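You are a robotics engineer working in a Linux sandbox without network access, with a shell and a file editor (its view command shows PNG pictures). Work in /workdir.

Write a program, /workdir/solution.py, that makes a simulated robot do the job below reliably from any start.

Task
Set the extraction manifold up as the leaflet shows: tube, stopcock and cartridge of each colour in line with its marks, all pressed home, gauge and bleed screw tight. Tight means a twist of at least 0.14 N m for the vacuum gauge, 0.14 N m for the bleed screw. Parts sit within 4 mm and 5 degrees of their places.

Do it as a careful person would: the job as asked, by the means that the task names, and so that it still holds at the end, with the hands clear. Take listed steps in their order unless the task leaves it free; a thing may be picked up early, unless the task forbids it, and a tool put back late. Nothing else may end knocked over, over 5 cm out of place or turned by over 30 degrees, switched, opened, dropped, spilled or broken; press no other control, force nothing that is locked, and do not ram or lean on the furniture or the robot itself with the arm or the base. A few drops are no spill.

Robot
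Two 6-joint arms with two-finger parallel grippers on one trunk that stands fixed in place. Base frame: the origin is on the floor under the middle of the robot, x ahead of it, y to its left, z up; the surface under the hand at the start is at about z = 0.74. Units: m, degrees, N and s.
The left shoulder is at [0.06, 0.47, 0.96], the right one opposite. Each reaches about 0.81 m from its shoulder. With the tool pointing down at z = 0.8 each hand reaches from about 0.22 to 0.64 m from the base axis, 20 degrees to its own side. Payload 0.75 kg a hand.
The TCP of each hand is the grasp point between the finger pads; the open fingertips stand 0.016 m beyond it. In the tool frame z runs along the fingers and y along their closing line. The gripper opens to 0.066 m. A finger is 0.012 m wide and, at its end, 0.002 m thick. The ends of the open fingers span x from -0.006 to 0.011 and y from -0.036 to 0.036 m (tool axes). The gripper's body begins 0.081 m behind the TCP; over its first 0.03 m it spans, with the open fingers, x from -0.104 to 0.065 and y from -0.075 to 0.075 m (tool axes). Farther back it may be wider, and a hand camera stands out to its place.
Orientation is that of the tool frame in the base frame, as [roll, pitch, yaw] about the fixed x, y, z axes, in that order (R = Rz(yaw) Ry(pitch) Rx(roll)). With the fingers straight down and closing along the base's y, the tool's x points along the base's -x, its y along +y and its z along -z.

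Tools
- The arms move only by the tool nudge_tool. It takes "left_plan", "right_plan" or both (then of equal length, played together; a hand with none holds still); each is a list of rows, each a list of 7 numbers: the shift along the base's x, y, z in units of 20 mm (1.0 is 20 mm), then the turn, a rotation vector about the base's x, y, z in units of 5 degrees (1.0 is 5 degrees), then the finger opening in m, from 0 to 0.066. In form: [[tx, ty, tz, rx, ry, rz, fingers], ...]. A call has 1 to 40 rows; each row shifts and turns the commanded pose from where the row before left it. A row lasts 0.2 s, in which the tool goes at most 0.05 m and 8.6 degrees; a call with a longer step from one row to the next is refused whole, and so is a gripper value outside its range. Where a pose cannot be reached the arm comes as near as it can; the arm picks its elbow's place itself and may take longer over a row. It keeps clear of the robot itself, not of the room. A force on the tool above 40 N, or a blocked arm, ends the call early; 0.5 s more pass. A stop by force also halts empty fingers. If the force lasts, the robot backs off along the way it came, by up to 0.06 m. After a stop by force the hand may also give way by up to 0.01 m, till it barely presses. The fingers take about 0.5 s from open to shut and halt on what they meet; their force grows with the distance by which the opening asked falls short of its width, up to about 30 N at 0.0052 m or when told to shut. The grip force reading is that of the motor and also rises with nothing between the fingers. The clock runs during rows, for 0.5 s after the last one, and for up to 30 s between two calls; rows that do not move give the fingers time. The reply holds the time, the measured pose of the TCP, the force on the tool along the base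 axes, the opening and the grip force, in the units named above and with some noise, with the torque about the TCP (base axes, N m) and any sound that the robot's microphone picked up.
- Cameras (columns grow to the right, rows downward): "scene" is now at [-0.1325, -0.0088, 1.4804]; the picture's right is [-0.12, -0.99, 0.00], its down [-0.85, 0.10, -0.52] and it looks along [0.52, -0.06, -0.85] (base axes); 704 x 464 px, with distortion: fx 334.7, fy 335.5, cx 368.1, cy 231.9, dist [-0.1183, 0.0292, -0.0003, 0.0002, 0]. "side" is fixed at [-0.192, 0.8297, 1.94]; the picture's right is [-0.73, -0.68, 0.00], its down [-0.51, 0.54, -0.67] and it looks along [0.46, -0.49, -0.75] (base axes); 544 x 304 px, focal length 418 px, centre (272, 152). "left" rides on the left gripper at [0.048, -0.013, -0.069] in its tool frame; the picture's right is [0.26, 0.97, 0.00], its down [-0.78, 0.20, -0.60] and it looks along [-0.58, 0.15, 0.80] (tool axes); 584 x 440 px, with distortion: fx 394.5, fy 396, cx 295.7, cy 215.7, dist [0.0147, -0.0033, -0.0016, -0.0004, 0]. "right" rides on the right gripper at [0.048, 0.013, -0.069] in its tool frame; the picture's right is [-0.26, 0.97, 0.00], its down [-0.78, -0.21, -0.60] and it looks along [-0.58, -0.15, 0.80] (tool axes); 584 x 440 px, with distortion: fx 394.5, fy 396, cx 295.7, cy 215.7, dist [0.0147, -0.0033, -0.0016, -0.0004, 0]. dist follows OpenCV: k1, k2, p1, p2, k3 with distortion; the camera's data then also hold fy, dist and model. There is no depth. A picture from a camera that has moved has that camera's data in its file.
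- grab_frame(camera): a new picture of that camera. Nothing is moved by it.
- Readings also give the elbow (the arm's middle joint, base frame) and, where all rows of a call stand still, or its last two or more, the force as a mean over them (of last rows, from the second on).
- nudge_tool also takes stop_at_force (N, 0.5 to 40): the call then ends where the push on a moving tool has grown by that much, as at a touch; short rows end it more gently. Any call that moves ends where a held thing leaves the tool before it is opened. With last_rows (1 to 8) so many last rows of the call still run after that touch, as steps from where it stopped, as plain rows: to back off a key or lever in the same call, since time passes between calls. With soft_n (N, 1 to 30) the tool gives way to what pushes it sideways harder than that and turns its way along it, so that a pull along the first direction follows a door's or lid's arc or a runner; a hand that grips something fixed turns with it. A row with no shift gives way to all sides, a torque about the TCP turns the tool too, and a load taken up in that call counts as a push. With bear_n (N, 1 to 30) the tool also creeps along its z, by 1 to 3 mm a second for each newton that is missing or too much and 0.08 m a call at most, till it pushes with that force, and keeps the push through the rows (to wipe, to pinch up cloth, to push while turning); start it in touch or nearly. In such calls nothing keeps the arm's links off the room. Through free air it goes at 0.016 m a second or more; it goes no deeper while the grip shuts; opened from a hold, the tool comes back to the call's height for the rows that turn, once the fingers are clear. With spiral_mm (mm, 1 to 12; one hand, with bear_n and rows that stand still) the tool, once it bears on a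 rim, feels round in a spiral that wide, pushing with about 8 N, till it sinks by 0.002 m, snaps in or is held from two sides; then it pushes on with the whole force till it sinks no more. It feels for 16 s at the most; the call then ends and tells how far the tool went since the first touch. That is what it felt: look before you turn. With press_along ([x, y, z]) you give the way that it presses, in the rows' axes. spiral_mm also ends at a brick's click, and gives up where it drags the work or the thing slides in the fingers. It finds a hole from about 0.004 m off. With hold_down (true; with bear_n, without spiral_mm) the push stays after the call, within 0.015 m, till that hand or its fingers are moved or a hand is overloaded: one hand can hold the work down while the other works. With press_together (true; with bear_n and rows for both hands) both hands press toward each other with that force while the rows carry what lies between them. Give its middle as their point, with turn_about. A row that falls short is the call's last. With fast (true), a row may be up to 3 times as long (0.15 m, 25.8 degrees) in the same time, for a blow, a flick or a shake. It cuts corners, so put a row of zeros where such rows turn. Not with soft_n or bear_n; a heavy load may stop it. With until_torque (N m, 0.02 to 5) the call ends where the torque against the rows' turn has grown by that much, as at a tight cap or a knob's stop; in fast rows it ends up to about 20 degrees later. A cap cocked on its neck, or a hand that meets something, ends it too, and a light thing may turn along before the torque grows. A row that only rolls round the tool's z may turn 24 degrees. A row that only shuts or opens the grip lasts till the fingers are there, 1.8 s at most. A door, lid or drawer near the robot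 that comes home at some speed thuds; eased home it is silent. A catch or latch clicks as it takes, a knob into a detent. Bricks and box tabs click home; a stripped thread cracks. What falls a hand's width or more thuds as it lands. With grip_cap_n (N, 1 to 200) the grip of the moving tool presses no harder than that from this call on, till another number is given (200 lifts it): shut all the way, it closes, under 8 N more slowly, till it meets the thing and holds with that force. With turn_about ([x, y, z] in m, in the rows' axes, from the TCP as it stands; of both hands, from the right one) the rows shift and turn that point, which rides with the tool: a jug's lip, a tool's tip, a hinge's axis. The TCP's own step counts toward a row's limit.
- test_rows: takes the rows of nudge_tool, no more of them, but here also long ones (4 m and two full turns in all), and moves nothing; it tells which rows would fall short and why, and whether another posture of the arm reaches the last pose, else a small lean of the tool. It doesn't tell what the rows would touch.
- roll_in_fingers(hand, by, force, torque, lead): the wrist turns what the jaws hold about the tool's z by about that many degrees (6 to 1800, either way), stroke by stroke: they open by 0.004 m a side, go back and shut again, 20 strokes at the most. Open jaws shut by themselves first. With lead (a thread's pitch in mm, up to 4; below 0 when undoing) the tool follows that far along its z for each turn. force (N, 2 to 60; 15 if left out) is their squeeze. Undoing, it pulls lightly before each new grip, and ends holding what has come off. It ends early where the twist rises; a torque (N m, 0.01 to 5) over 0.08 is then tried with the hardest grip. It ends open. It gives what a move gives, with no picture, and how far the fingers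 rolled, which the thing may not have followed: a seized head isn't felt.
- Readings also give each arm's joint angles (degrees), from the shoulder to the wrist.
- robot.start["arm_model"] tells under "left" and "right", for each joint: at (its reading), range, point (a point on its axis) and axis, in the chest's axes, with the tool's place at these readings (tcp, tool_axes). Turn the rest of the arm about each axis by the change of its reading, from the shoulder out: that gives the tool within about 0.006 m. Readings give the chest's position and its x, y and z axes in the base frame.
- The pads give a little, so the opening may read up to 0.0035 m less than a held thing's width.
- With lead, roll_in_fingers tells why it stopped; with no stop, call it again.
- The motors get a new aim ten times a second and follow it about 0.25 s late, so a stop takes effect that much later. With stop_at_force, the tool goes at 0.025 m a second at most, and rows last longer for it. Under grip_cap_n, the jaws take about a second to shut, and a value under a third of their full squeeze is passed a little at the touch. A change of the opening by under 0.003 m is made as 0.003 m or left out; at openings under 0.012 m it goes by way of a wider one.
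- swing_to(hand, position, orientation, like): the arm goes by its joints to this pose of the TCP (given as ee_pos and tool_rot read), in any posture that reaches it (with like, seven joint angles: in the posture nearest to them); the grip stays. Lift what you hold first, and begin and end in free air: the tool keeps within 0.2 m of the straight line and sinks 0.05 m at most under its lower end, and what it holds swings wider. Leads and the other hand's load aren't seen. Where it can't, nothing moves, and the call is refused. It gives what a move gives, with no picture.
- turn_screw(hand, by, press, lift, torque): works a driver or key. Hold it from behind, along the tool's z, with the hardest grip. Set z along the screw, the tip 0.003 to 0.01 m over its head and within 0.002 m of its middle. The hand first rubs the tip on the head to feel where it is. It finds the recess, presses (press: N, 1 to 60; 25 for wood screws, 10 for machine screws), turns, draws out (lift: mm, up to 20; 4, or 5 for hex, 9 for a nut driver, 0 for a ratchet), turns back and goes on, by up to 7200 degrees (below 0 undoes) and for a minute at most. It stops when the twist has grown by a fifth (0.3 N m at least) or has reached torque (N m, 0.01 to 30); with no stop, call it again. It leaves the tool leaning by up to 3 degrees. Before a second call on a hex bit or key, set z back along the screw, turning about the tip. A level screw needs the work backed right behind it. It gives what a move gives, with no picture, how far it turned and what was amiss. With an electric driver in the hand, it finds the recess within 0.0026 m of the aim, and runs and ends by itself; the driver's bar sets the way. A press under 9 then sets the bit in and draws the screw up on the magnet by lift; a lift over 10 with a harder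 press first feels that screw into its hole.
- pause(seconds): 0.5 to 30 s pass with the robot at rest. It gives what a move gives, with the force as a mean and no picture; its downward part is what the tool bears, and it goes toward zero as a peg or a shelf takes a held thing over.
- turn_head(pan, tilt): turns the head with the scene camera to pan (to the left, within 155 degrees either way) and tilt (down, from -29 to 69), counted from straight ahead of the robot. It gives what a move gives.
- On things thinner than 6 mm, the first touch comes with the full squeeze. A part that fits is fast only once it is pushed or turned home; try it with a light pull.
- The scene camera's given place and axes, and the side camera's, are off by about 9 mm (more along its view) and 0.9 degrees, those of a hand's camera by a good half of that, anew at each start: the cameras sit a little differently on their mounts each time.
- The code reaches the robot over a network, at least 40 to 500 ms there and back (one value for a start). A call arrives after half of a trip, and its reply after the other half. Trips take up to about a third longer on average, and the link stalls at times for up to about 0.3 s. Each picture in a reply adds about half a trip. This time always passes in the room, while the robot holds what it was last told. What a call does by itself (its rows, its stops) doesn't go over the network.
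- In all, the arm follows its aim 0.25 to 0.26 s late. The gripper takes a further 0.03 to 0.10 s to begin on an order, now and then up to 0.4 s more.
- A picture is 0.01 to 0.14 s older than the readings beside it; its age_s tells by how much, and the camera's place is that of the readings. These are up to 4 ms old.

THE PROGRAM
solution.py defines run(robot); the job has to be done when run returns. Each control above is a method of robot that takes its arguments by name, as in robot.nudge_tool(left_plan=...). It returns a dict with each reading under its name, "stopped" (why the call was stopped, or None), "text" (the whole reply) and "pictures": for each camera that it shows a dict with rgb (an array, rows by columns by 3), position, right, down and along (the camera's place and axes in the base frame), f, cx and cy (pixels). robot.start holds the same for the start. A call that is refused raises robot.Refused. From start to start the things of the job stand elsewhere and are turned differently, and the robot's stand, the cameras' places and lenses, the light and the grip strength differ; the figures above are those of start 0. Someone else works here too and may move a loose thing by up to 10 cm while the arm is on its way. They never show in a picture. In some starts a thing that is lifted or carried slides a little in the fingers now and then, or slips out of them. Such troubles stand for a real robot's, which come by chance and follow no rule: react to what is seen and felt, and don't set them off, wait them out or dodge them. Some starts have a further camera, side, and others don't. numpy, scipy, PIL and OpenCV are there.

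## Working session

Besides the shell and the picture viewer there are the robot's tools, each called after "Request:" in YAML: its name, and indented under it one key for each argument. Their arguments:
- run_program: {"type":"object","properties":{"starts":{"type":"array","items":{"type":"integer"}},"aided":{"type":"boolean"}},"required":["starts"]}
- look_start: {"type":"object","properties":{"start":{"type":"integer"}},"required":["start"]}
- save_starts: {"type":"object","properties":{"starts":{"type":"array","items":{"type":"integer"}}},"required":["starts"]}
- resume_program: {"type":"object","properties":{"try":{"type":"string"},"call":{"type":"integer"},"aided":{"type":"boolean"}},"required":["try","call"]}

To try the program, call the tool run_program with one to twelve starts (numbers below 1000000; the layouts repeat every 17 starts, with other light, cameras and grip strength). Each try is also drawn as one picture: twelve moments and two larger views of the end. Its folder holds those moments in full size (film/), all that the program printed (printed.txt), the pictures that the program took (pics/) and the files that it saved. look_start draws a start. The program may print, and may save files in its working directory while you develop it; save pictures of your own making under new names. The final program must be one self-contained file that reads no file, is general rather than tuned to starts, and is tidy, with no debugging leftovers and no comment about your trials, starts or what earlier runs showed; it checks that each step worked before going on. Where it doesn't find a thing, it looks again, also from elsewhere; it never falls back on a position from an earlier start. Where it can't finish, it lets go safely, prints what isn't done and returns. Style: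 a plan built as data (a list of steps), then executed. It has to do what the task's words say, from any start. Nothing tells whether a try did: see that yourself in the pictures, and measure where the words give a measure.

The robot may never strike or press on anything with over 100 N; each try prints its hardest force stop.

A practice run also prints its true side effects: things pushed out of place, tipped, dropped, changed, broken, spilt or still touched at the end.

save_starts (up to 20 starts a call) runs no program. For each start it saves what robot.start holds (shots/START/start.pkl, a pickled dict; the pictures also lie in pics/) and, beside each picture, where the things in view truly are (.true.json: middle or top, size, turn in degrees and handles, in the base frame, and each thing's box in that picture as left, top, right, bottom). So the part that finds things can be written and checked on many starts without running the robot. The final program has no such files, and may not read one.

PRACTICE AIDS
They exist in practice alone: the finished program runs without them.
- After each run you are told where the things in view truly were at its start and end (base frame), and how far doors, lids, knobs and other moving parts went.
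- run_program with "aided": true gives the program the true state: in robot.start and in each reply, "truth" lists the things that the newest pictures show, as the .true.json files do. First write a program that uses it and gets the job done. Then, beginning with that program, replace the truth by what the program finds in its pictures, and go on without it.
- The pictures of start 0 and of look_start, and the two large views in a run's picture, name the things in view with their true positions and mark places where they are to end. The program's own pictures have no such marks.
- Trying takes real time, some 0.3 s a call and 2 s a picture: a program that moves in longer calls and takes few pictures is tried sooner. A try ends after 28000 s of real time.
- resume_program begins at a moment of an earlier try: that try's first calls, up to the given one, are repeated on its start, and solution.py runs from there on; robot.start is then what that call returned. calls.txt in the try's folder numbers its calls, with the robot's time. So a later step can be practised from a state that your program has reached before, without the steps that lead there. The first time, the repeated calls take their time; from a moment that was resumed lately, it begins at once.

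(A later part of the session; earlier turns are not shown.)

```bash
cd /workdir/dev; ls; wc -l p*.py
```

```text
TR.pkl
b.sh
bak10
bak11
bak12
bak13
bak5
bak6
bak7
bak8
bak9
clean049.py
dbg.py
drun.py
dv.py
e1.py
e10.py
e11.py
e12.py
e2.py
e3.py
e4.py
e40.py
e5.py
e50.py
e51.py
e6.py
e60.py
e61.py
e7.py
e8.py
e9.py
e_body.py
ed.py
fin.sh
fl.py
geo.py
l.sh
m.py
maps.pkl
mk.sh
mont.py
names.py
p10_fitter.py
p11_crew.py
p12_strays.py
p13_run.py
p1_base.py
p2_solids.py
p3_vision.py
p4_things.py
p5_arm.py
p6_bench.py
p7_hand.py
p8_racks.py
p9_plan.py
plot.py
r.py
s.sh
t1.py
t10.py
t11.py
t12.py
t13.py
t14.py
t15.py
t16.py
t17.py
t18.py
t19.py
t2.py
t20.py
t21.py
t22.py
t23.py
t24.py
t25.py
t26.py
t27.py
t28.py
t29.py
t3.py
t30.py
t31.py
t32.py
t33.py
t34.py
t4.py
t40.py
t41.py
t5.py
t50.py
t51.py
t52.py
t53.py
t54.py
t55.py
t56.py
t57.py
t58.py
t59.py
t6.py
t60.py
t61.py
t62.py
t63.py
t64.py
t65.py
t66.py
t67.py
t68.py
t69.py
t7.py
t70.py
t71.py
t72.py
t73.py
t74.py
t75.py
t76.py
t77.py
t8.py
t80.py
t81.py
t82.py
t83.py
t9.py
x.sh
x0.py
xrun.py
   462 p10_fitter.py
   290 p11_crew.py
   247 p12_strays.py
    10 p13_run.py
   106 p1_base.py
   168 p2_solids.py
   292 p3_vision.py
   202 p4_things.py
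   227 p5_arm.py
   132 p6_bench.py
   268 p7_hand.py
   104 p8_racks.py
   251 p9_plan.py
    13 plot.py
  2772 total
```

```bash
cd /workdir/dev; cat b.sh fin.sh s.sh l.sh; cat fl.py; cat m.py; ls /workdir /workdir/tries 2>/dev/null | tail -40
```

```text
#!/bin/bash
# [D='{"red tube":[12]}'] [X='3,["tube","lid"]'] [T=tries] b.sh [last step] [run call] -> dev solution.py
cd /workdir/dev; R=None; [ -n "$2" ] && R="'$(ls -d /workdir/runs/$2*/ | tail -1)ck$3.pkl'"
echo "RESUME, LAST, TRIES = $R, ${1:-99}, ${T:-12}; DROPS.update(${D:-}); WATCH = ${WD:-3600}; RANDOM = ${X:-None}" > /tmp/cfg.py
./mk.sh p1_base.py p2_solids.py p3_vision.py p4_things.py p5_arm.py p6_bench.py p7_hand.py p8_racks.py p9_plan.py p10_fitter.py p12_strays.py p11_crew.py dbg.py /tmp/cfg.py drun.py
#!/bin/bash
# clean build -> /workdir/solution.py
cd /workdir/dev; python - <<'P'
parts='p1_base p2_solids p3_vision p4_things p5_arm p6_bench p7_hand p8_racks p9_plan p10_fitter p12_strays p11_crew p13_run'.split()
text='\n\n\n'.join(''.join(l for l in open(p+'.py') if not l.rstrip().endswith('#D')).strip('\n') for p in parts)+'\n'
open('/workdir/solution.py','w').write(text)
P
python -m py_compile /workdir/solution.py; python names.py /workdir/solution.py; wc -l /workdir/solution.py; grep -nE '\b(log|truth|rel|fmt|checkpoint)\(' /workdir/solution.py | grep -v 'np.log'
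#!/bin/bash
# s.sh run-prefix : short summary of every start of a run
for d in /workdir/runs/$1*/; do echo "== $(basename $d)"; grep -E "${2:-TROUBLE|CRASH|DONE|SNAP|NIP|stopped|thud|crack|MOVE}" $d/log.txt | grep -v 'torque grew' | sed -E 's/ +/ /g; s/\[ /[/g; s/ [0-9]+s\]/]/; s/\|-?0.0 -?0.0//g; s/ 740.0//g' | cut -c1-${W:-200}; done
#!/bin/bash
# l.sh run [from-regex] [n lines] [filter-out]
f=$(ls -d /workdir/runs/$1*/ | tail -1)log.txt
sed -n "/${2:-.}/,\$p" $f | grep -vE "${4:-miss|read_rack}" | head -${3:-60} | sed -E 's/ +/ /g; s/\[ /[/g; s/ [0-9]+s\]/]/' | cut -c1-${W:-210}
# loader for fits.pkl: L=Run('030_start0'); L.fits ; L.picture(rec)
from dv import *
import re
G={'__name__':'sol'}
load('p1_base.py','p2_solids.py','p3_vision.py','p4_things.py','p5_arm.py','p6_bench.py','p7_hand.py','p8_racks.py','p9_plan.py','p10_fitter.py','p11_crew.py','p12_strays.py',g=G)
G.update(log=lambda *a:None, fmt=lambda f:'', rel=lambda *a:None, truth=lambda *a:None, checkpoint=lambda c:None)
globals().update({k:v for k,v in G.items() if not k.startswith('__')})
class U(pickle.Unpickler):
    def persistent_load(self,p): return None if p=='robot' else G[p]
class Run:
    def __init__(s,n):
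        s.d=rundir(n); s.fits=U(open(s.d+'/fits.pkl','rb')).load()
        s.files=sorted([f for f in glob.glob(s.d+'/pics/*.png') if '/000_' not in f],key=lambda f:int(re.search(r'(\d+)_[^/]*$',f).group(1)))
    def by(s,n): return [r for r in s.fits if r['n']==n]
    def data(s,k):
        f=s.files[k]; d=json.load(open(f[:-4]+'.json')); d['rgb']=np.array(Image.open(f).convert('RGB')); return d
    def raw(s,n): return s.data(s.by(n)[0]['k'])['rgb'][::-1,::-1]
    def picture(s,r): return Picture(s.data(r['k']),r['frame'],r['bench'])
    def ck(s,c): return U(open(s.d+'/ck%d.pkl'%c,'rb')).load()[0]
def draw(pic,model,frame,box,sc=4,gamma=0.7):
    """raw crop (unflipped box x0,y0,x1,y1 in flipped coordinates) with all model edge points"""
    im=np.clip(pic.colours*pic.bench*(170/pic.bench.mean()),0,255); im=(255*(im/255)**gamma).astype('uint8')[::-1,::-1]
    x0,y0,x1,y1=box; im=np.ascontiguousarray(cv2.resize(im[y0:y1,x0:x1],None,fx=sc,fy=sc,interpolation=cv2.INTER_CUBIC))
    if model is not None:
        px=pic.size-1-pic.project(apply(frame,model.edges(apply(inverse(frame),pic.eye))[0]))
        for p in px: cv2.circle(im,tuple(int(v) for v in ((p-(x0,y0)+0.5)*sc-0.5)*16),22,(0,255,255),-1,cv2.LINE_AA,4)
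    return im
def around(pic,model,frame,m=14):
    px=pic.size-1-pic.project(apply(frame,model.corners)); lo=np.maximum(px.min(0)-m,0).astype(int); hi=np.minimum(px.max(0)+m,pic.size).astype(int)
    return (*lo,*hi)
Cylinder.through=0
# m.py run cols scale n n n ... : montage of overlay pictures -> /tmp/a.png
from dv import *
d=rundir(sys.argv[1]); sc=float(sys.argv[3])
sheet([cv2.resize(cv2.imread(d+'/p%03d.jpg'%int(n))[...,::-1],None,fx=sc,fy=sc,interpolation=cv2.INTER_AREA) for n in sys.argv[4:]],int(sys.argv[2]))
/workdir:
__pycache__
dev
pics
runs
shots
solution.py
start0
```

```bash
cd /workdir/dev; cat p9_plan.py
```

```text
# ----------------------------------------------------------------------------------------------
# Choosing grasps, and where the tank should stand
# ----------------------------------------------------------------------------------------------

# How high a thing is taken, how wide it is there and how far the fingers open for it (mm); from which
# sides (None if it is round) and with what tilts; how high over its seat it meets the mouth (mm).
Handling = namedtuple("Handling", "height width opening headings tilts entry")
HANDLING = {
    "carrier": Handling(53, 38, 56, (0, 180), (0, 8, 16, 24, -8, -16, -24), 89),
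    "carrier's edge": Handling(0, 5, 24, (0, 180), (0, 15, 30, -15), 0),
    "tube": Handling(67, 16, 25, None, (0, 8, 16, 24), 47),
    "lid": Handling(51, 26, 44, (0, 180), (0, 10, 20, 30, -10, -20, -30), 27),
    "gauge": Handling(30, 40, 54, None, (0, 10, 20, 30, 40, 48), 1.5),
    "bleed screw": Handling(26, 25.4, 40, None, (0, 10, 20, 30, 40, 48), 1.5),
    "stopcock": Handling(29, 12, 23, (90, 78, 102, 65, 115, -90, -65, -115), (0, 10, 20, 28, 35, 42), 8),
    "cartridge": Handling(58, 15.6, 26, None, (0, 10, 20, 28, 35, 42, 49, 56), 8),
}
HOVER = 30 * MM
# How much further than usual the pads go past a stopcock's axis, to keep off its handle.
OFF_HANDLE = 2.5 * MM
# Where the open tank may be taken by a wall: x, y, heading, the most tilt, and what a metre of way costs there.
Wall = namedtuple("Wall", "x y heading tilt price")
LONG_WALLS = [Wall(x * way, y, 90 - 90 * way, 40 if x == -100 else 28, 1 + abs(x) / 25)
              for x in (-100, -55, 0, 55, 100) for y in (-36, 36) for way in (1, -1)]
END_WALLS = [Wall(x, 0, heading, 40, 7) for x in (-137, 137) for heading in (90, -90)]
# The tank as it is when each kind of part is fetched: boxes of some length, width and height (mm).
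CLOSED_TANK = (300, 78, 112), (272, 36, 146)
TANK_BULK = {"tube": [(280, 78, TANK_RIM)], "gauge": CLOSED_TANK[:1], "bleed screw": CLOSED_TANK, "stopcock": CLOSED_TANK,
             "cartridge": (*CLOSED_TANK, (156, 20, 211))}
WALL_HEIGHT, REGRASP = 88, 0.3
# What a plan costs, whether it takes the tank the other way round, and its first move, if it has one.
Move = namedtuple("Move", "cost turned hand wall frames")


def held_at(point, heading, tilt):
    """The tool's pose when its pads hold the point (mm)."""
    return tool_pose(np.array(point) * MM, heading, tilt) @ pose(-PAD)


def opening_for(kind, start=np.eye(4)):
    """How far the fingers open for a thing; wider if they are to swivel it into a start pose as they shut."""
    return min(round(HANDLING[kind].opening + 0.011 * lean_of(start) ** 2) * MM, WIDEST)


def grips_for(kind):
    """The tool's poses in a thing's axes, each with a cost for being awkward."""
    handling = HANDLING[kind]
    for heading in handling.headings or (0,):
        for tilt in handling.tilts:
            grip, awkward = held_at((0, 0, handling.height), heading, tilt), 0.15 * (tilt / 40) ** 2 + 0.05 * (tilt < 0)
            awkward += ramp(tilt, 35, 60) ** 2
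            if kind == "stopcock":
                awkward += abs(wrap(heading - 90)) / 1000
                if heading > 0:
                    grip = pose(apply(planar(0, 0, heading), (OFF_HANDLE, 0, 0))) @ grip
            yield grip, awkward


class Stands:
    """Places and directions that a thing may have on the bench, as arrays that broadcast."""

    def __init__(self, x, y, yaw, limit=STRETCH):
        self.x, self.y, self.yaw, self.limit = x, y, yaw, limit

    @classmethod
    def at(cls, frame):
        return cls(*frame[:2, 3], yaw_of(frame))

    def place(self, point):
        cos, sin = np.cos(np.radians(self.yaw)), np.sin(np.radians(self.yaw))
        return self.x + cos * point[0] - sin * point[1], self.y + sin * point[0] + cos * point[1]

    def strain(self, hand, seat, grip, is_round=False, most_roll=150):
        """What it costs the hand to hold a thing at that seat of each stand; infinite if it cannot."""
        wrist = grip @ pose(-UP * hand.linkage.hand)
        x, y, z = hand.linkage.shoulder
        xs, ys = self.place((seat if is_round else seat @ wrist)[:3, 3])
        away = np.hypot(xs - x, ys - y) + is_round * wrist[0, 3]
        stretch = np.hypot(away, BENCH + (seat @ wrist)[2, 3] - z) / (hand.linkage.upper + hand.linkage.fore)
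        roll = 0 if is_round else wrap(np.degrees(np.arctan2(ys - y, xs - x)) - self.yaw - heading_of(seat @ grip))
        return np.where((stretch < self.limit) & (np.abs(roll) < most_roll), stretch_cost(stretch), np.inf)

    def apart(self, tool, points, size):
        """How far a hand's points are from a box (mm) at each stand, at least."""
        points, half, gap = apply(tool, points), np.array(size) * MM / 2, -np.inf
        points = points[points[:, 2] < BENCH + 2 * half[2] + 8 * MM]
        for angle in (self.yaw, self.yaw + 90, heading_of(tool), heading_of(tool) + 90):
            cos, sin, skew = np.cos(np.radians(angle)), np.sin(np.radians(angle)), np.radians(angle - self.yaw)
            along = np.multiply.outer(cos, points[:, 0]) + np.multiply.outer(sin, points[:, 1])
            middle, spread = cos * self.x + sin * self.y, half[0] * np.abs(np.cos(skew)) + half[1] * np.abs(np.sin(skew))
            gap = np.maximum(gap, np.maximum(along.min(-1) - middle, middle - along.max(-1)) - spread)
        return gap

    def room(self, free):
        """How far the tank at each stand is from the nearest place on the map that is not free."""
        distances = cv2.distanceTransform(np.pad(free, 1), cv2.DIST_L2, 5)[1:-1, 1:-1]
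        distances = (distances - cv2.distanceTransform(1 - free, cv2.DIST_L2, 5)) * MAP_CELL
        least = np.inf
        for point in product(np.linspace(-0.14, 0.14, 13), (-0.039, 0, 0.039)):
            cells = [np.rint((v - corner) / MAP_CELL).astype(int).clip(0, count - 1)
                     for v, corner, count in zip(self.place(point), MAP_CENTRE - MAP_REACH, free.shape)]
            least = np.minimum(least, distances[cells[0], cells[1]])
        return least


def footprints(things, margin=0.0):
    """The cells of the map that the things stand on."""
    covered = np.zeros(np.rint(2 * MAP_REACH / MAP_CELL).astype(int), np.uint8)
    for thing in things:
        cells = (apply(thing.frame, thing.outline(margin))[:, :2] - MAP_CENTRE + MAP_REACH) / MAP_CELL
        cv2.fillConvexPoly(covered, np.rint(cells[:, ::-1] * 16).astype(np.int32), 1, shift=4)
    return covered


def free_spots(bench, hand, grip):
    """Rated places at the side of the bench where a hand can set the carrier or the lid down, the best first."""
    xs, ys = np.arange(0.2, 0.62, 0.02), np.sign(hand.linkage.shoulder[1]) * np.arange(0.1, 0.66, 0.02)
    yaws = np.arange(0, 360, 15)
    stands = Stands(xs[:, None], ys, yaws[:, None, None], STRETCH - 0.04)
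    room = stands.room(bench.ground & ~footprints(bench.things))
    inner = np.minimum(*[np.abs(stands.place((x, 0))[1]) for x in (-0.15, 0.15)])
    costs = stands.strain(hand, lift(0.04), grip, most_roll=100) + np.where(room > 0.025, 0.1 * np.abs(ys), np.inf)
    costs = costs + 0.3 * ramp(room, 0.07, 0.025) ** 2 + ramp(inner, 0.24, 0)
    order = np.unravel_index(np.argsort(costs, None)[:np.isfinite(costs).sum()], costs.shape)
    return [(costs[k, i, j], planar(xs[i], ys[j], yaws[k], BENCH)) for k, i, j in zip(*order)]


class Errand(namedtuple("Errand", "kind source part target seat")):
    """A thing or a part of one (then source is its rack) that goes to a seat, given in the target's axes."""

    @property
    def name(self):
        return f"{self.part.colour} {self.kind}" if self.kind in BANDS else self.kind

    @property
    def start(self):
        """Where it is, in its source's axes."""
        return self.source.seat(self.part) if self.part else np.eye(4)

    @property
    def entry(self):
        """How high over its seat it meets the mouth."""
        return self.target.size[2] * MM - self.seat[2, 3] if self.target.is_rack else HANDLING[self.kind].entry * MM

    def effort(self, hands, stands):
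        """What the errand costs, at best, with the tank at each stand."""
        handling, best = HANDLING[self.kind], np.inf
        is_round, over = handling.headings is None, lift(self.entry + HOVER + STACKING[self.target.name]) @ self.seat
        start, points = self.source.frame @ self.start, hand_points(handling.opening * MM)
        for hand, (grip, awkward) in product(hands, grips_for(self.kind)):
            fetch = np.inf
            for swing in (-90, -45, 0, 45, 90) if is_round else (0,):
                tool = (planar(*start[:2, 3], hand.bearing(start[:3, 3]) + swing, start[2, 3]) if is_round else start) @ grip
                cost = max(hand.strain(tool), hand.strain(lift(0.04) @ tool))
                if np.isfinite(cost):
                    for size in TANK_BULK.get(self.kind, ()):
                        cost = cost + 2 * ramp(stands.apart(tool, points, size), 0.02, -0.03) ** 2
                    fetch = np.minimum(fetch, cost)
            if np.isfinite(fetch).any():
                best = np.minimum(best, fetch + awkward + stands.strain(hand, over, grip, is_round))
        if self.part in (GAUGE, BLEED):
            upright = held_at((0, 0, handling.height), 0, 0)
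            best = best + np.minimum(*[2 * stands.strain(hand, over, upright, True) for hand in hands])
        return best


class Stations:
    """Plans the moves of the open tank, on a grid of stands that has its present one in it."""

    def __init__(self, bench, hands):
        self.bench, self.hands, self.efforts = bench, hands, {}
        (x, y), yaw = bench.tank.frame[:2, 3], yaw_of(bench.tank.frame)
        xs, ys = [v + 0.02 * np.arange(min(round((low - v) / 0.02), 0), max(round((high - v) / 0.02), 0) + 1)
                  for v, low, high in ((x, 0.26, 0.62), (y, -0.24, 0.24))]
        self.shape = (36, len(xs), len(ys))
        self.here = [np.ravel_multi_index((k, np.abs(xs - x).argmin(), np.abs(ys - y).argmin()), self.shape)
                     for k in (0, 18)]
        limit = np.full(self.shape, STRETCH - 0.02)
        limit.flat[self.here] = STRETCH
        self.stands = Stands(xs[:, None], ys, yaw + 10.0 * np.arange(36)[:, None, None], limit)

    def frame(self, index):
        k, i, j = np.unravel_index(index, self.shape)
        return planar(self.stands.x[i, 0], self.stands.y[j], self.stands.yaw[k, 0, 0], BENCH)

    def next_move(self, phases, aside=None):
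        """The first move of the best plan for phases, which are lists of errands, with one thing out of the way."""
        bench, costs = self.bench, 0.0
        for index in reversed(range(len(phases))):
            gone = [aside] + [errand.source for phase in phases[:index] for errand in phase if not errand.part]
            obstacles = [t for t in bench.things if t not in bench.tank.stack + gone]
            room = self.stands.room(bench.ground & ~footprints(obstacles) | footprints([bench.tank]))
            empty = bench.carrier not in bench.tank.stack + gone[1:]
            costs = costs + 0.3 * ramp(room, 0.02, -0.01) ** 2 + self._cost(phases[index])
            costs, leads, holds = self._spread(costs, room, LONG_WALLS + END_WALLS * empty)
        here = min(self.here[:1 + empty], key=lambda node: costs.flat[node])
        log('COST %.2f' % costs.flat[here])  #D
        node, count, frames = leads[here], costs.size, []
        hand, wall = holds[node // count - 1] if node >= count else (None, None)
        while node >= count:
            frames.append(self.frame(node % count))
            node = leads[node]
        return Move(costs.flat[here], here != self.here[0], hand, wall, frames)

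    def _cost(self, errands):
        """The cost of a phase at each stand, by the hardest errand of each kind."""
        for errand in errands:
            if errand.name not in self.efforts:
                self.efforts[errand.name] = np.broadcast_to(errand.effort(self.hands, self.stands), self.shape)
        return sum(np.max([self.efforts[errand.name] for errand in errands if errand.kind == kind], 0)
                   for kind in {errand.kind for errand in errands})

    def _spread(self, goal_costs, room, walls):
        """The least cost from each stand on, by way of holds on the tank's walls and the moves they allow.
        Nodes are the stands, first with no hold and then with each; leads gives the next node on the way."""
        count, cells = goal_costs.size, np.arange(goal_costs.size).reshape(self.shape)
        toll = np.where(room > -0.015, 1 + 60 * ramp(room, 0.025, -0.015) ** 3, np.inf)
        holds, edges = [], []
        for hand, wall in product(self.hands, walls):
            grip = held_at((wall.x, wall.y, WALL_HEIGHT + 15), wall.heading, wall.tilt)
            strain = self.stands.strain(hand, np.eye(4), grip, most_roll=115)
            rate = (toll * (wall.price + 3 * strain)).ravel()
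            holds.append((hand, wall))
            first, able = len(holds) * count, np.flatnonzero(np.isfinite(rate))
            edges += [(able + first, able, REGRASP + strain.flat[able]), (able, able + first, np.full(len(able), 1e-6))]
            for step in ((1, 0, 0), (0, 1, 0), (0, 0, 1), (0, 1, 1), (0, 1, -1)):
                others = np.roll(np.pad(cells, ((0, 0), (1, 1), (1, 1)), constant_values=-1), step, (0, 1, 2))
                others = others[:, 1:-1, 1:-1].ravel()[able]
                joined = (others >= 0) & np.isfinite(rate[others])
                ends = able[joined], others[joined]
                weights = 0.01 * np.linalg.norm(step) * (rate[ends[0]] + rate[ends[1]])
                edges += [(ends[0] + first, ends[1] + first, weights), (ends[1] + first, ends[0] + first, weights)]
        goal, goals = (len(holds) + 1) * count, np.flatnonzero(np.isfinite(goal_costs))
        edges.append((np.full(len(goals), goal), goals, goal_costs.flat[goals] + 1e-6))
        sources, targets, weights = map(np.concatenate, zip(*edges))
        costs, leads = dijkstra(csr_matrix((weights, (sources, targets)), (goal + 1, goal + 1)), indices=goal,
                                return_predecessors=True)
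        return costs[:count].reshape(self.shape), np.where(leads == goal, -1, leads), holds


def errands_for(bench):
    """For each kind of thing, the errands that are still to be done."""
    errands = {kind: [] for kind in HANDLING}
    for thing in (bench.carrier, bench.lid):
        if thing not in bench.tank.stack:
            errands[thing.name].append(Errand(thing.name, thing, None, bench.tank, lift(STACKING[thing.name])))
    for rack in bench.racks:
        for part in rack.holds:
            target = bench.carrier if part.kind == "tube" else bench.lid
            errands[part.kind].append(Errand(part.kind, rack, part, target, seat_for(part)))
    return errands
```

```bash
cd /workdir/dev; cat p11_crew.py p13_run.py
```

```text
# ----------------------------------------------------------------------------------------------
# The job
# ----------------------------------------------------------------------------------------------

PHASES = (("carrier",), ("tube",), ("lid", "gauge", "bleed screw", "stopcock", "cartridge"))
# How the carrier and the lid are threaded into the tank, one corner first and then along its walls: how far
# that corner keeps from the end and from the side and how high it is over the rim (mm), then roll and pitch.
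THREADING = ((8, 5, 12, 12, 3.5), (8, 5, -8, 12, 3.5), (-6, 5, -8, 12, 3.5), (-5, 5, -8, 12, 0),
             (-4, -2, -8, 12, 0), (-3, -1, -10, 0, 0), (0, 0, -18, 0, 0))
CARRIER_DROP = 20 * MM
CRAMPED = 2.5
TRIES, TIME_LIMIT = 12, 5000


def threading(ends, sides):
    """The poses of the carrier or lid on its way in, about the pose in which it meets the rim."""
    corner = np.array([132.5 * ends, 31.5 * sides, 0]) * MM
    return [pose(corner + np.array([-ends * x, -sides * y, z]) * MM,
                 turn(np.radians([-sides * roll, ends * pitch, 0]))) @ pose(-corner) for x, y, z, roll, pitch in THREADING]


class Crew:
    """Both hands, of which one works while the other is parked."""

    def __init__(self, robot):
        self.robot, self.bench = robot, Bench(robot)
        self.hands = [Fitter(robot, side, self.bench) for side in ("left", "right")]
        self.aside, self.mapped = [], False
        # Each new look round starts from another side.
        self.gazes, self.swings = [(0, 45), (8, 49), (-8, 42)], [-15, 75, -35, 35, -75, 15]

    def other(self, hand):
        return self.hands[1 - self.hands.index(hand)]

    @property
    def holder(self):
        return next((hand for hand in self.hands if hand.load), None)

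    def engage(self, hand):
        if hand.reply["clock"] > TIME_LIMIT:
            raise Hopeless("it has taken too long")
        self.other(hand).park()
        return hand

    def nearest(self, thing):
        return min(self.hands, key=lambda hand: hand.distance(thing.frame))

    def park(self):
        for hand in self.hands:
            hand.park()

    def find_things(self):
        bench = self.bench
        self.park()
        (pan, tilt), self.gazes = self.gazes[0], self.gazes[1:] + self.gazes[:1]
        self.robot.turn_head(pan=pan, tilt=tilt)
        bench.survey()
        survey = Survey(bench, self.hands)
        sides = {thing: self.nearest(thing) for thing in (bench.lid, bench.carrier, *bench.racks)}
        for hand in map(self.engage, self.hands):
            for thing in [thing for thing, nearest in sides.items() if nearest is hand]:
                if thing.is_rack:
                    survey.read(hand, thing)
                else:
                    survey.record(hand, thing, hand.seek(thing, ROUGH_LOOK))
            racks = [rack for rack in bench.racks if self.nearest(rack) is hand and rack not in sides]
            survey.circle(hand, min(racks or [bench.carrier, bench.lid], key=lambda thing: hand.distance(thing.frame)))
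            with suppress(Lost):
                survey.record(hand, bench.tank, hand.seek(bench.tank))
        self.mapped = True
        for t in bench.things: log(t.name, fmt(t.frame))  #D

    def bring_tank(self, kind):
        """Moves the tank to where the hands reach it for a kind of errand, and for as many as can be after it.
        The carrier or the lid is set aside if it is badly in the way."""
        bench, tank, first = self.bench, self.bench.tank, [kind in phase for phase in PHASES].index(True)
        for _ in range(8):
            errands, stations = errands_for(bench), Stations(bench, self.hands)
            phases = [[errand for kind in phase for errand in errands[kind]] for phase in PHASES[first:]]
            move = stations.next_move(phases)
            loose = [t for t in (bench.carrier, bench.lid) if t not in tank.stack + self.aside]
            if loose and move.cost > CRAMPED:
                cost, _, thing = min((stations.next_move(phases, t).cost, abs(t.frame[1, 3]), t) for t in loose)
                if cost <= move.cost - 1:
                    self.set_aside(thing)
                    continue
            if not np.isfinite(move.cost):
                raise Trouble("there is no way to bring the tank within reach")
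            if move.turned:
                tank.frame = tank.frame @ planar(0, 0, 180)
            if not move.hand:
                return
            log('MOVE', move.hand.side, tuple(move.wall), fmt(move.frames[0]), fmt(move.frames[-1]))  #D
            self.engage(move.hand).shift_tank(tank, move.wall, move.frames)
        raise Trouble("the tank does not get to where the hands reach it")

    def set_aside(self, thing):
        log('ASIDE', thing.name)  #D
        choice = self.choose([Errand(thing.name, thing, None, thing, np.eye(4))])
        self.engage(choice.hand).fetch(choice)
        self.aside.append(thing)
        choice.hand.put_back()
        self.retrieve()

    def choose(self, errands):
        """The next of the errands, which is the one for the farthest seat, and the best way to do it."""
        shoulder = self.nearest(errands[0].source).linkage.shoulder
        errand = max(errands, key=lambda e: np.linalg.norm((e.target.frame @ e.seat)[:3, 3] - shoulder))
        return min((hand.choose(errand) for hand in self.hands), key=lambda choice: choice.cost)

    def fit(self, kind):
        """Fetches and fits all things of a kind."""
        while True:
            checkpoint(self)  #D
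            self.retrieve()
            holder = self.holder
            if not holder:
                errands = errands_for(self.bench)[kind]
                if not errands:
                    return
                choice = self.choose(errands)
                if not np.isfinite(choice.cost):
                    self.bring_tank(kind)
                    choice = self.choose(errands)
                log('=====', choice.errand.name, choice.hand.side, 'cost %.2f' % choice.cost, 'tilt %.0f' % (180 - lean_of(choice.grip)), 'head %.0f' % heading_of(choice.grip), 'turns %.0f %.0f' % (yaw_of(choice.start), yaw_of(choice.seat)))  #D
                holder = self.engage(choice.hand)
                holder.fetch(choice)
            self.deliver(holder)

    def deliver(self, holder):
        errand = self.engage(holder).choice.errand
        if not errand.target:
            return holder.set_down(errand.seat)
        cost, seat = holder.best_seat(errand, holder.choice.grip)
        if not np.isfinite(cost):
            holder.put_back()
        elif errand.part:
            holder.insert(errand.target, seat)
        else:
            self.put_in_tank(holder, self.other(holder))

    def put_in_tank(self, holder, watcher):
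        """One hand threads the carrier or the lid into the tank, which it hides from that hand's camera.
        The other hand watches."""
        errand = holder.choice.errand
        thing, tank = errand.source, errand.target

        def at(change):
            return tank.frame @ lift(errand.entry) @ errand.seat @ change @ inverse(holder.load.grip)

        def watch(earlier):
            holder.regard_load(holder.picture())
            seen = None if watcher.parked else watcher.watch(holder, tank, earlier)
            while seen is None:
                view = next(views, None)
                if view is None:
                    raise Lost(tank)
                watcher.travel(view, within=10 * MM)
                seen = watcher.watch(holder, tank, None)
            return seen

        way = min((threading(*corner) for corner in product((1, -1), repeat=2)), key=lambda way: holder.stretch(at(way[0])))
        views = watcher.viewpoints(tank, 0.09, (0.36, 0.4, 0.45), np.vstack([holder.limb(at(step)) for step in way]))
        watcher.opening = WIDEST
        holder.travel(holder.within_reach(at(lift(0.04))))
        seen = watch(None)
        holder.go(at(lift(0.015) @ way[0]), step=15 * MM, within=4 * MM)
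        seen = watch(seen)
        holder.go(at(way[0]), step=8 * MM, within=2 * MM)
        holder.glide(*map(at, way[1:]), step=4 * MM, free=False)
        holder.regard_load(holder.picture())
        watcher.watch(holder, tank, seen)
        drop = CARRIER_DROP if thing is self.bench.carrier else 0
        holder.lower(at(lift(drop - errand.entry)))
        if holder.load_over(tank.frame @ errand.seat) > 1.5 * drop + 8 * MM or lean_of(holder.tool @ holder.load.grip) > 4:
            raise Trouble(f"the {thing.name} does not go into the tank")
        if not drop:
            holder.push(holder.tool, 12)
            holder.ease()
        thing.frame = tank.frame @ errand.seat
        tank.carry(thing)
        holder.let_go(holder.width + 6 * MM)
        holder.look(thing, first=True)
        rel('tank', thing.name)  #D

    def screw_in(self, part):
        lid = self.bench.lid
        self.fit(part.kind)
        place = tool_pose(apply(lid.frame @ lid.seat(part), UP * 0.03), 0)
        self.engage(min(self.hands, key=lambda hand: hand.stretch(place))).tighten(lid, part)

    def search(self):
        """Looks for the stray round its last place and then farther off, until two views agree on how it lies."""
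        bench, views = self.bench, []
        places = np.array(list(product(np.arange(0.28, 0.74, 0.15), np.arange(-0.6, 0.61, 0.15), [BENCH])))
        places = sorted(places[bench.well_inside(places)], key=lambda place: np.linalg.norm(place - bench.last_seen))
        bench.stray.frame, self.swings = None, self.swings[-2:] + self.swings[:-2]
        for index, (x, y, _) in enumerate([bench.last_seen] * 2 + places):
            place = np.array([x, y, BENCH + 0.04])
            hand = sorted(self.hands, key=lambda hand: hand.distance(pose(place)))[int(index == 1)]
            if hand.distance(pose(place)) > 0.72:
                continue
            self.engage(hand).opening = WIDEST
            for view in islice(hand.overlooks(place, 0.27 if bench.stray.holds else 0.38, self.swings), 2 if index else 3):
                hand.travel(view, within=10 * MM)
                views.append(hand.surplus(place))
                for earlier in views[-2:-5:-1]:
                    frame = make_out(bench, [earlier, views[-1]])
                    if frame is not None:
                        log('FOUND', bench.stray.name, fmt(frame), 'lean %.0f' % lean_of(frame), 'centre', apply(frame, bench.stray.model.corners.mean(0))); truth(bench.stray.name)  #D
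                        return frame
        raise Hopeless(f"the {bench.stray.name} is nowhere on the bench")

    def retrieve(self):
        """Finds the stray, if there is one. A small part is brought back to its rack, the carrier stood up."""
        bench = self.bench
        for _ in range(6):
            if bench.stray and not self.holder:
                bench.take_in(self.search())
            if not bench.stray:
                return
            checkpoint(self)  #D
            if not self.holder:
                choice = (rescue if bench.stray.holds else righting)(bench, self.hands)
                log('RESCUE', choice.hand.side, 'cost %.2f' % choice.cost, 'to', choice.errand.target and choice.errand.target.name, fmt(choice.seat), 'grip', fmt(choice.grip), 'tool', fmt(bench.stray.frame @ choice.grip), 'leans %.0f %.0f' % (180 - lean_of(bench.stray.frame @ choice.grip), 180 - lean_of(choice.grip)))  #D
                self.engage(choice.hand).fetch(choice)
            errand = self.holder.choice.errand
            self.deliver(self.holder)
            if errand.target:
                bench.lose(errand.target, errand.part, (errand.target.frame @ errand.seat)[:3, 3])
        raise Hopeless(f"the {bench.stray.name} cannot be put in order")

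    def find_again(self, thing):
        """Looks for a thing that is not in its place, first with the scene camera and then from close by."""
        self.park()
        self.bench.locate(thing)
        free = [hand for hand in self.hands if not hand.load or hand.choice.errand.part]
        try:
            self.engage(min(free, key=lambda hand: hand.distance(thing.frame))).inspect(thing)
        except Lost:
            if self.holder or thing.stack not in ([self.bench.carrier], [self.bench.lid]):
                raise
            self.bench.lose(thing, None, thing.frame[:3, 3])

    def get_clear(self):
        for hand in self.hands:
            if not hand.parked and hand.tool[2, 3] < BENCH + 0.25:
                hand.rise()

    def recover(self, trouble):
        """Gets the hands clear after some trouble, and finds again what was lost."""
        self.get_clear()
        if self.mapped and isinstance(trouble, Lost) and trouble.thing is not self.bench.stray:
            self.find_again(trouble.thing.stack[-1])
        self.retrieve()

    def persist(self, step, *arguments):
        """Does a step; after any trouble it puts things in order and takes the step up again."""
        trouble = None
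        for _ in range(TRIES):
            try:
                if trouble:
                    self.recover(trouble)
                return step(self, *arguments)
            except (Trouble, ValueError, self.robot.Refused) as met:
                trouble = met
                print(f"Trying again: {trouble}")
        raise Hopeless(trouble)

    def give_up(self):
        """Sets down whatever is held, and takes the hands away."""
        for action in (self.get_clear, *[lambda: self.holder and self.holder.put_back()] * 2, self.get_clear, self.park):
            with suppress(Trouble, ValueError, self.robot.Refused):
                action()


PLAN = [
    ("find the things", Crew.find_things),
    ("bring the tank within reach for the carrier", Crew.bring_tank, "carrier"),
    ("set the carrier into the tank", Crew.fit, "carrier"),
    ("bring the tank within reach for the tubes", Crew.bring_tank, "tube"),
    ("put the tubes into the carrier", Crew.fit, "tube"),
    ("bring the tank within reach for the lid and its parts", Crew.bring_tank, "lid"),
    ("put the lid on", Crew.fit, "lid"),
    ("screw the gauge in", Crew.screw_in, GAUGE),
    ("screw the bleed screw in", Crew.screw_in, BLEED),
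    ("press the stopcocks home", Crew.fit, "stopcock"),
    ("press the cartridges home", Crew.fit, "cartridge"),
    ("take the hands away", Crew.park),
]
def run(robot):
    crew = Crew(robot)
    for index, (words, step, *arguments) in enumerate(PLAN):
        try:
            crew.persist(step, *arguments)
        except Hopeless as reason:
            crew.give_up()
            print(f"Giving up: {reason}. Not done:", "; ".join(words for words, *_ in PLAN[index:-1]))
            return
        print(f"Done: {words}")
```

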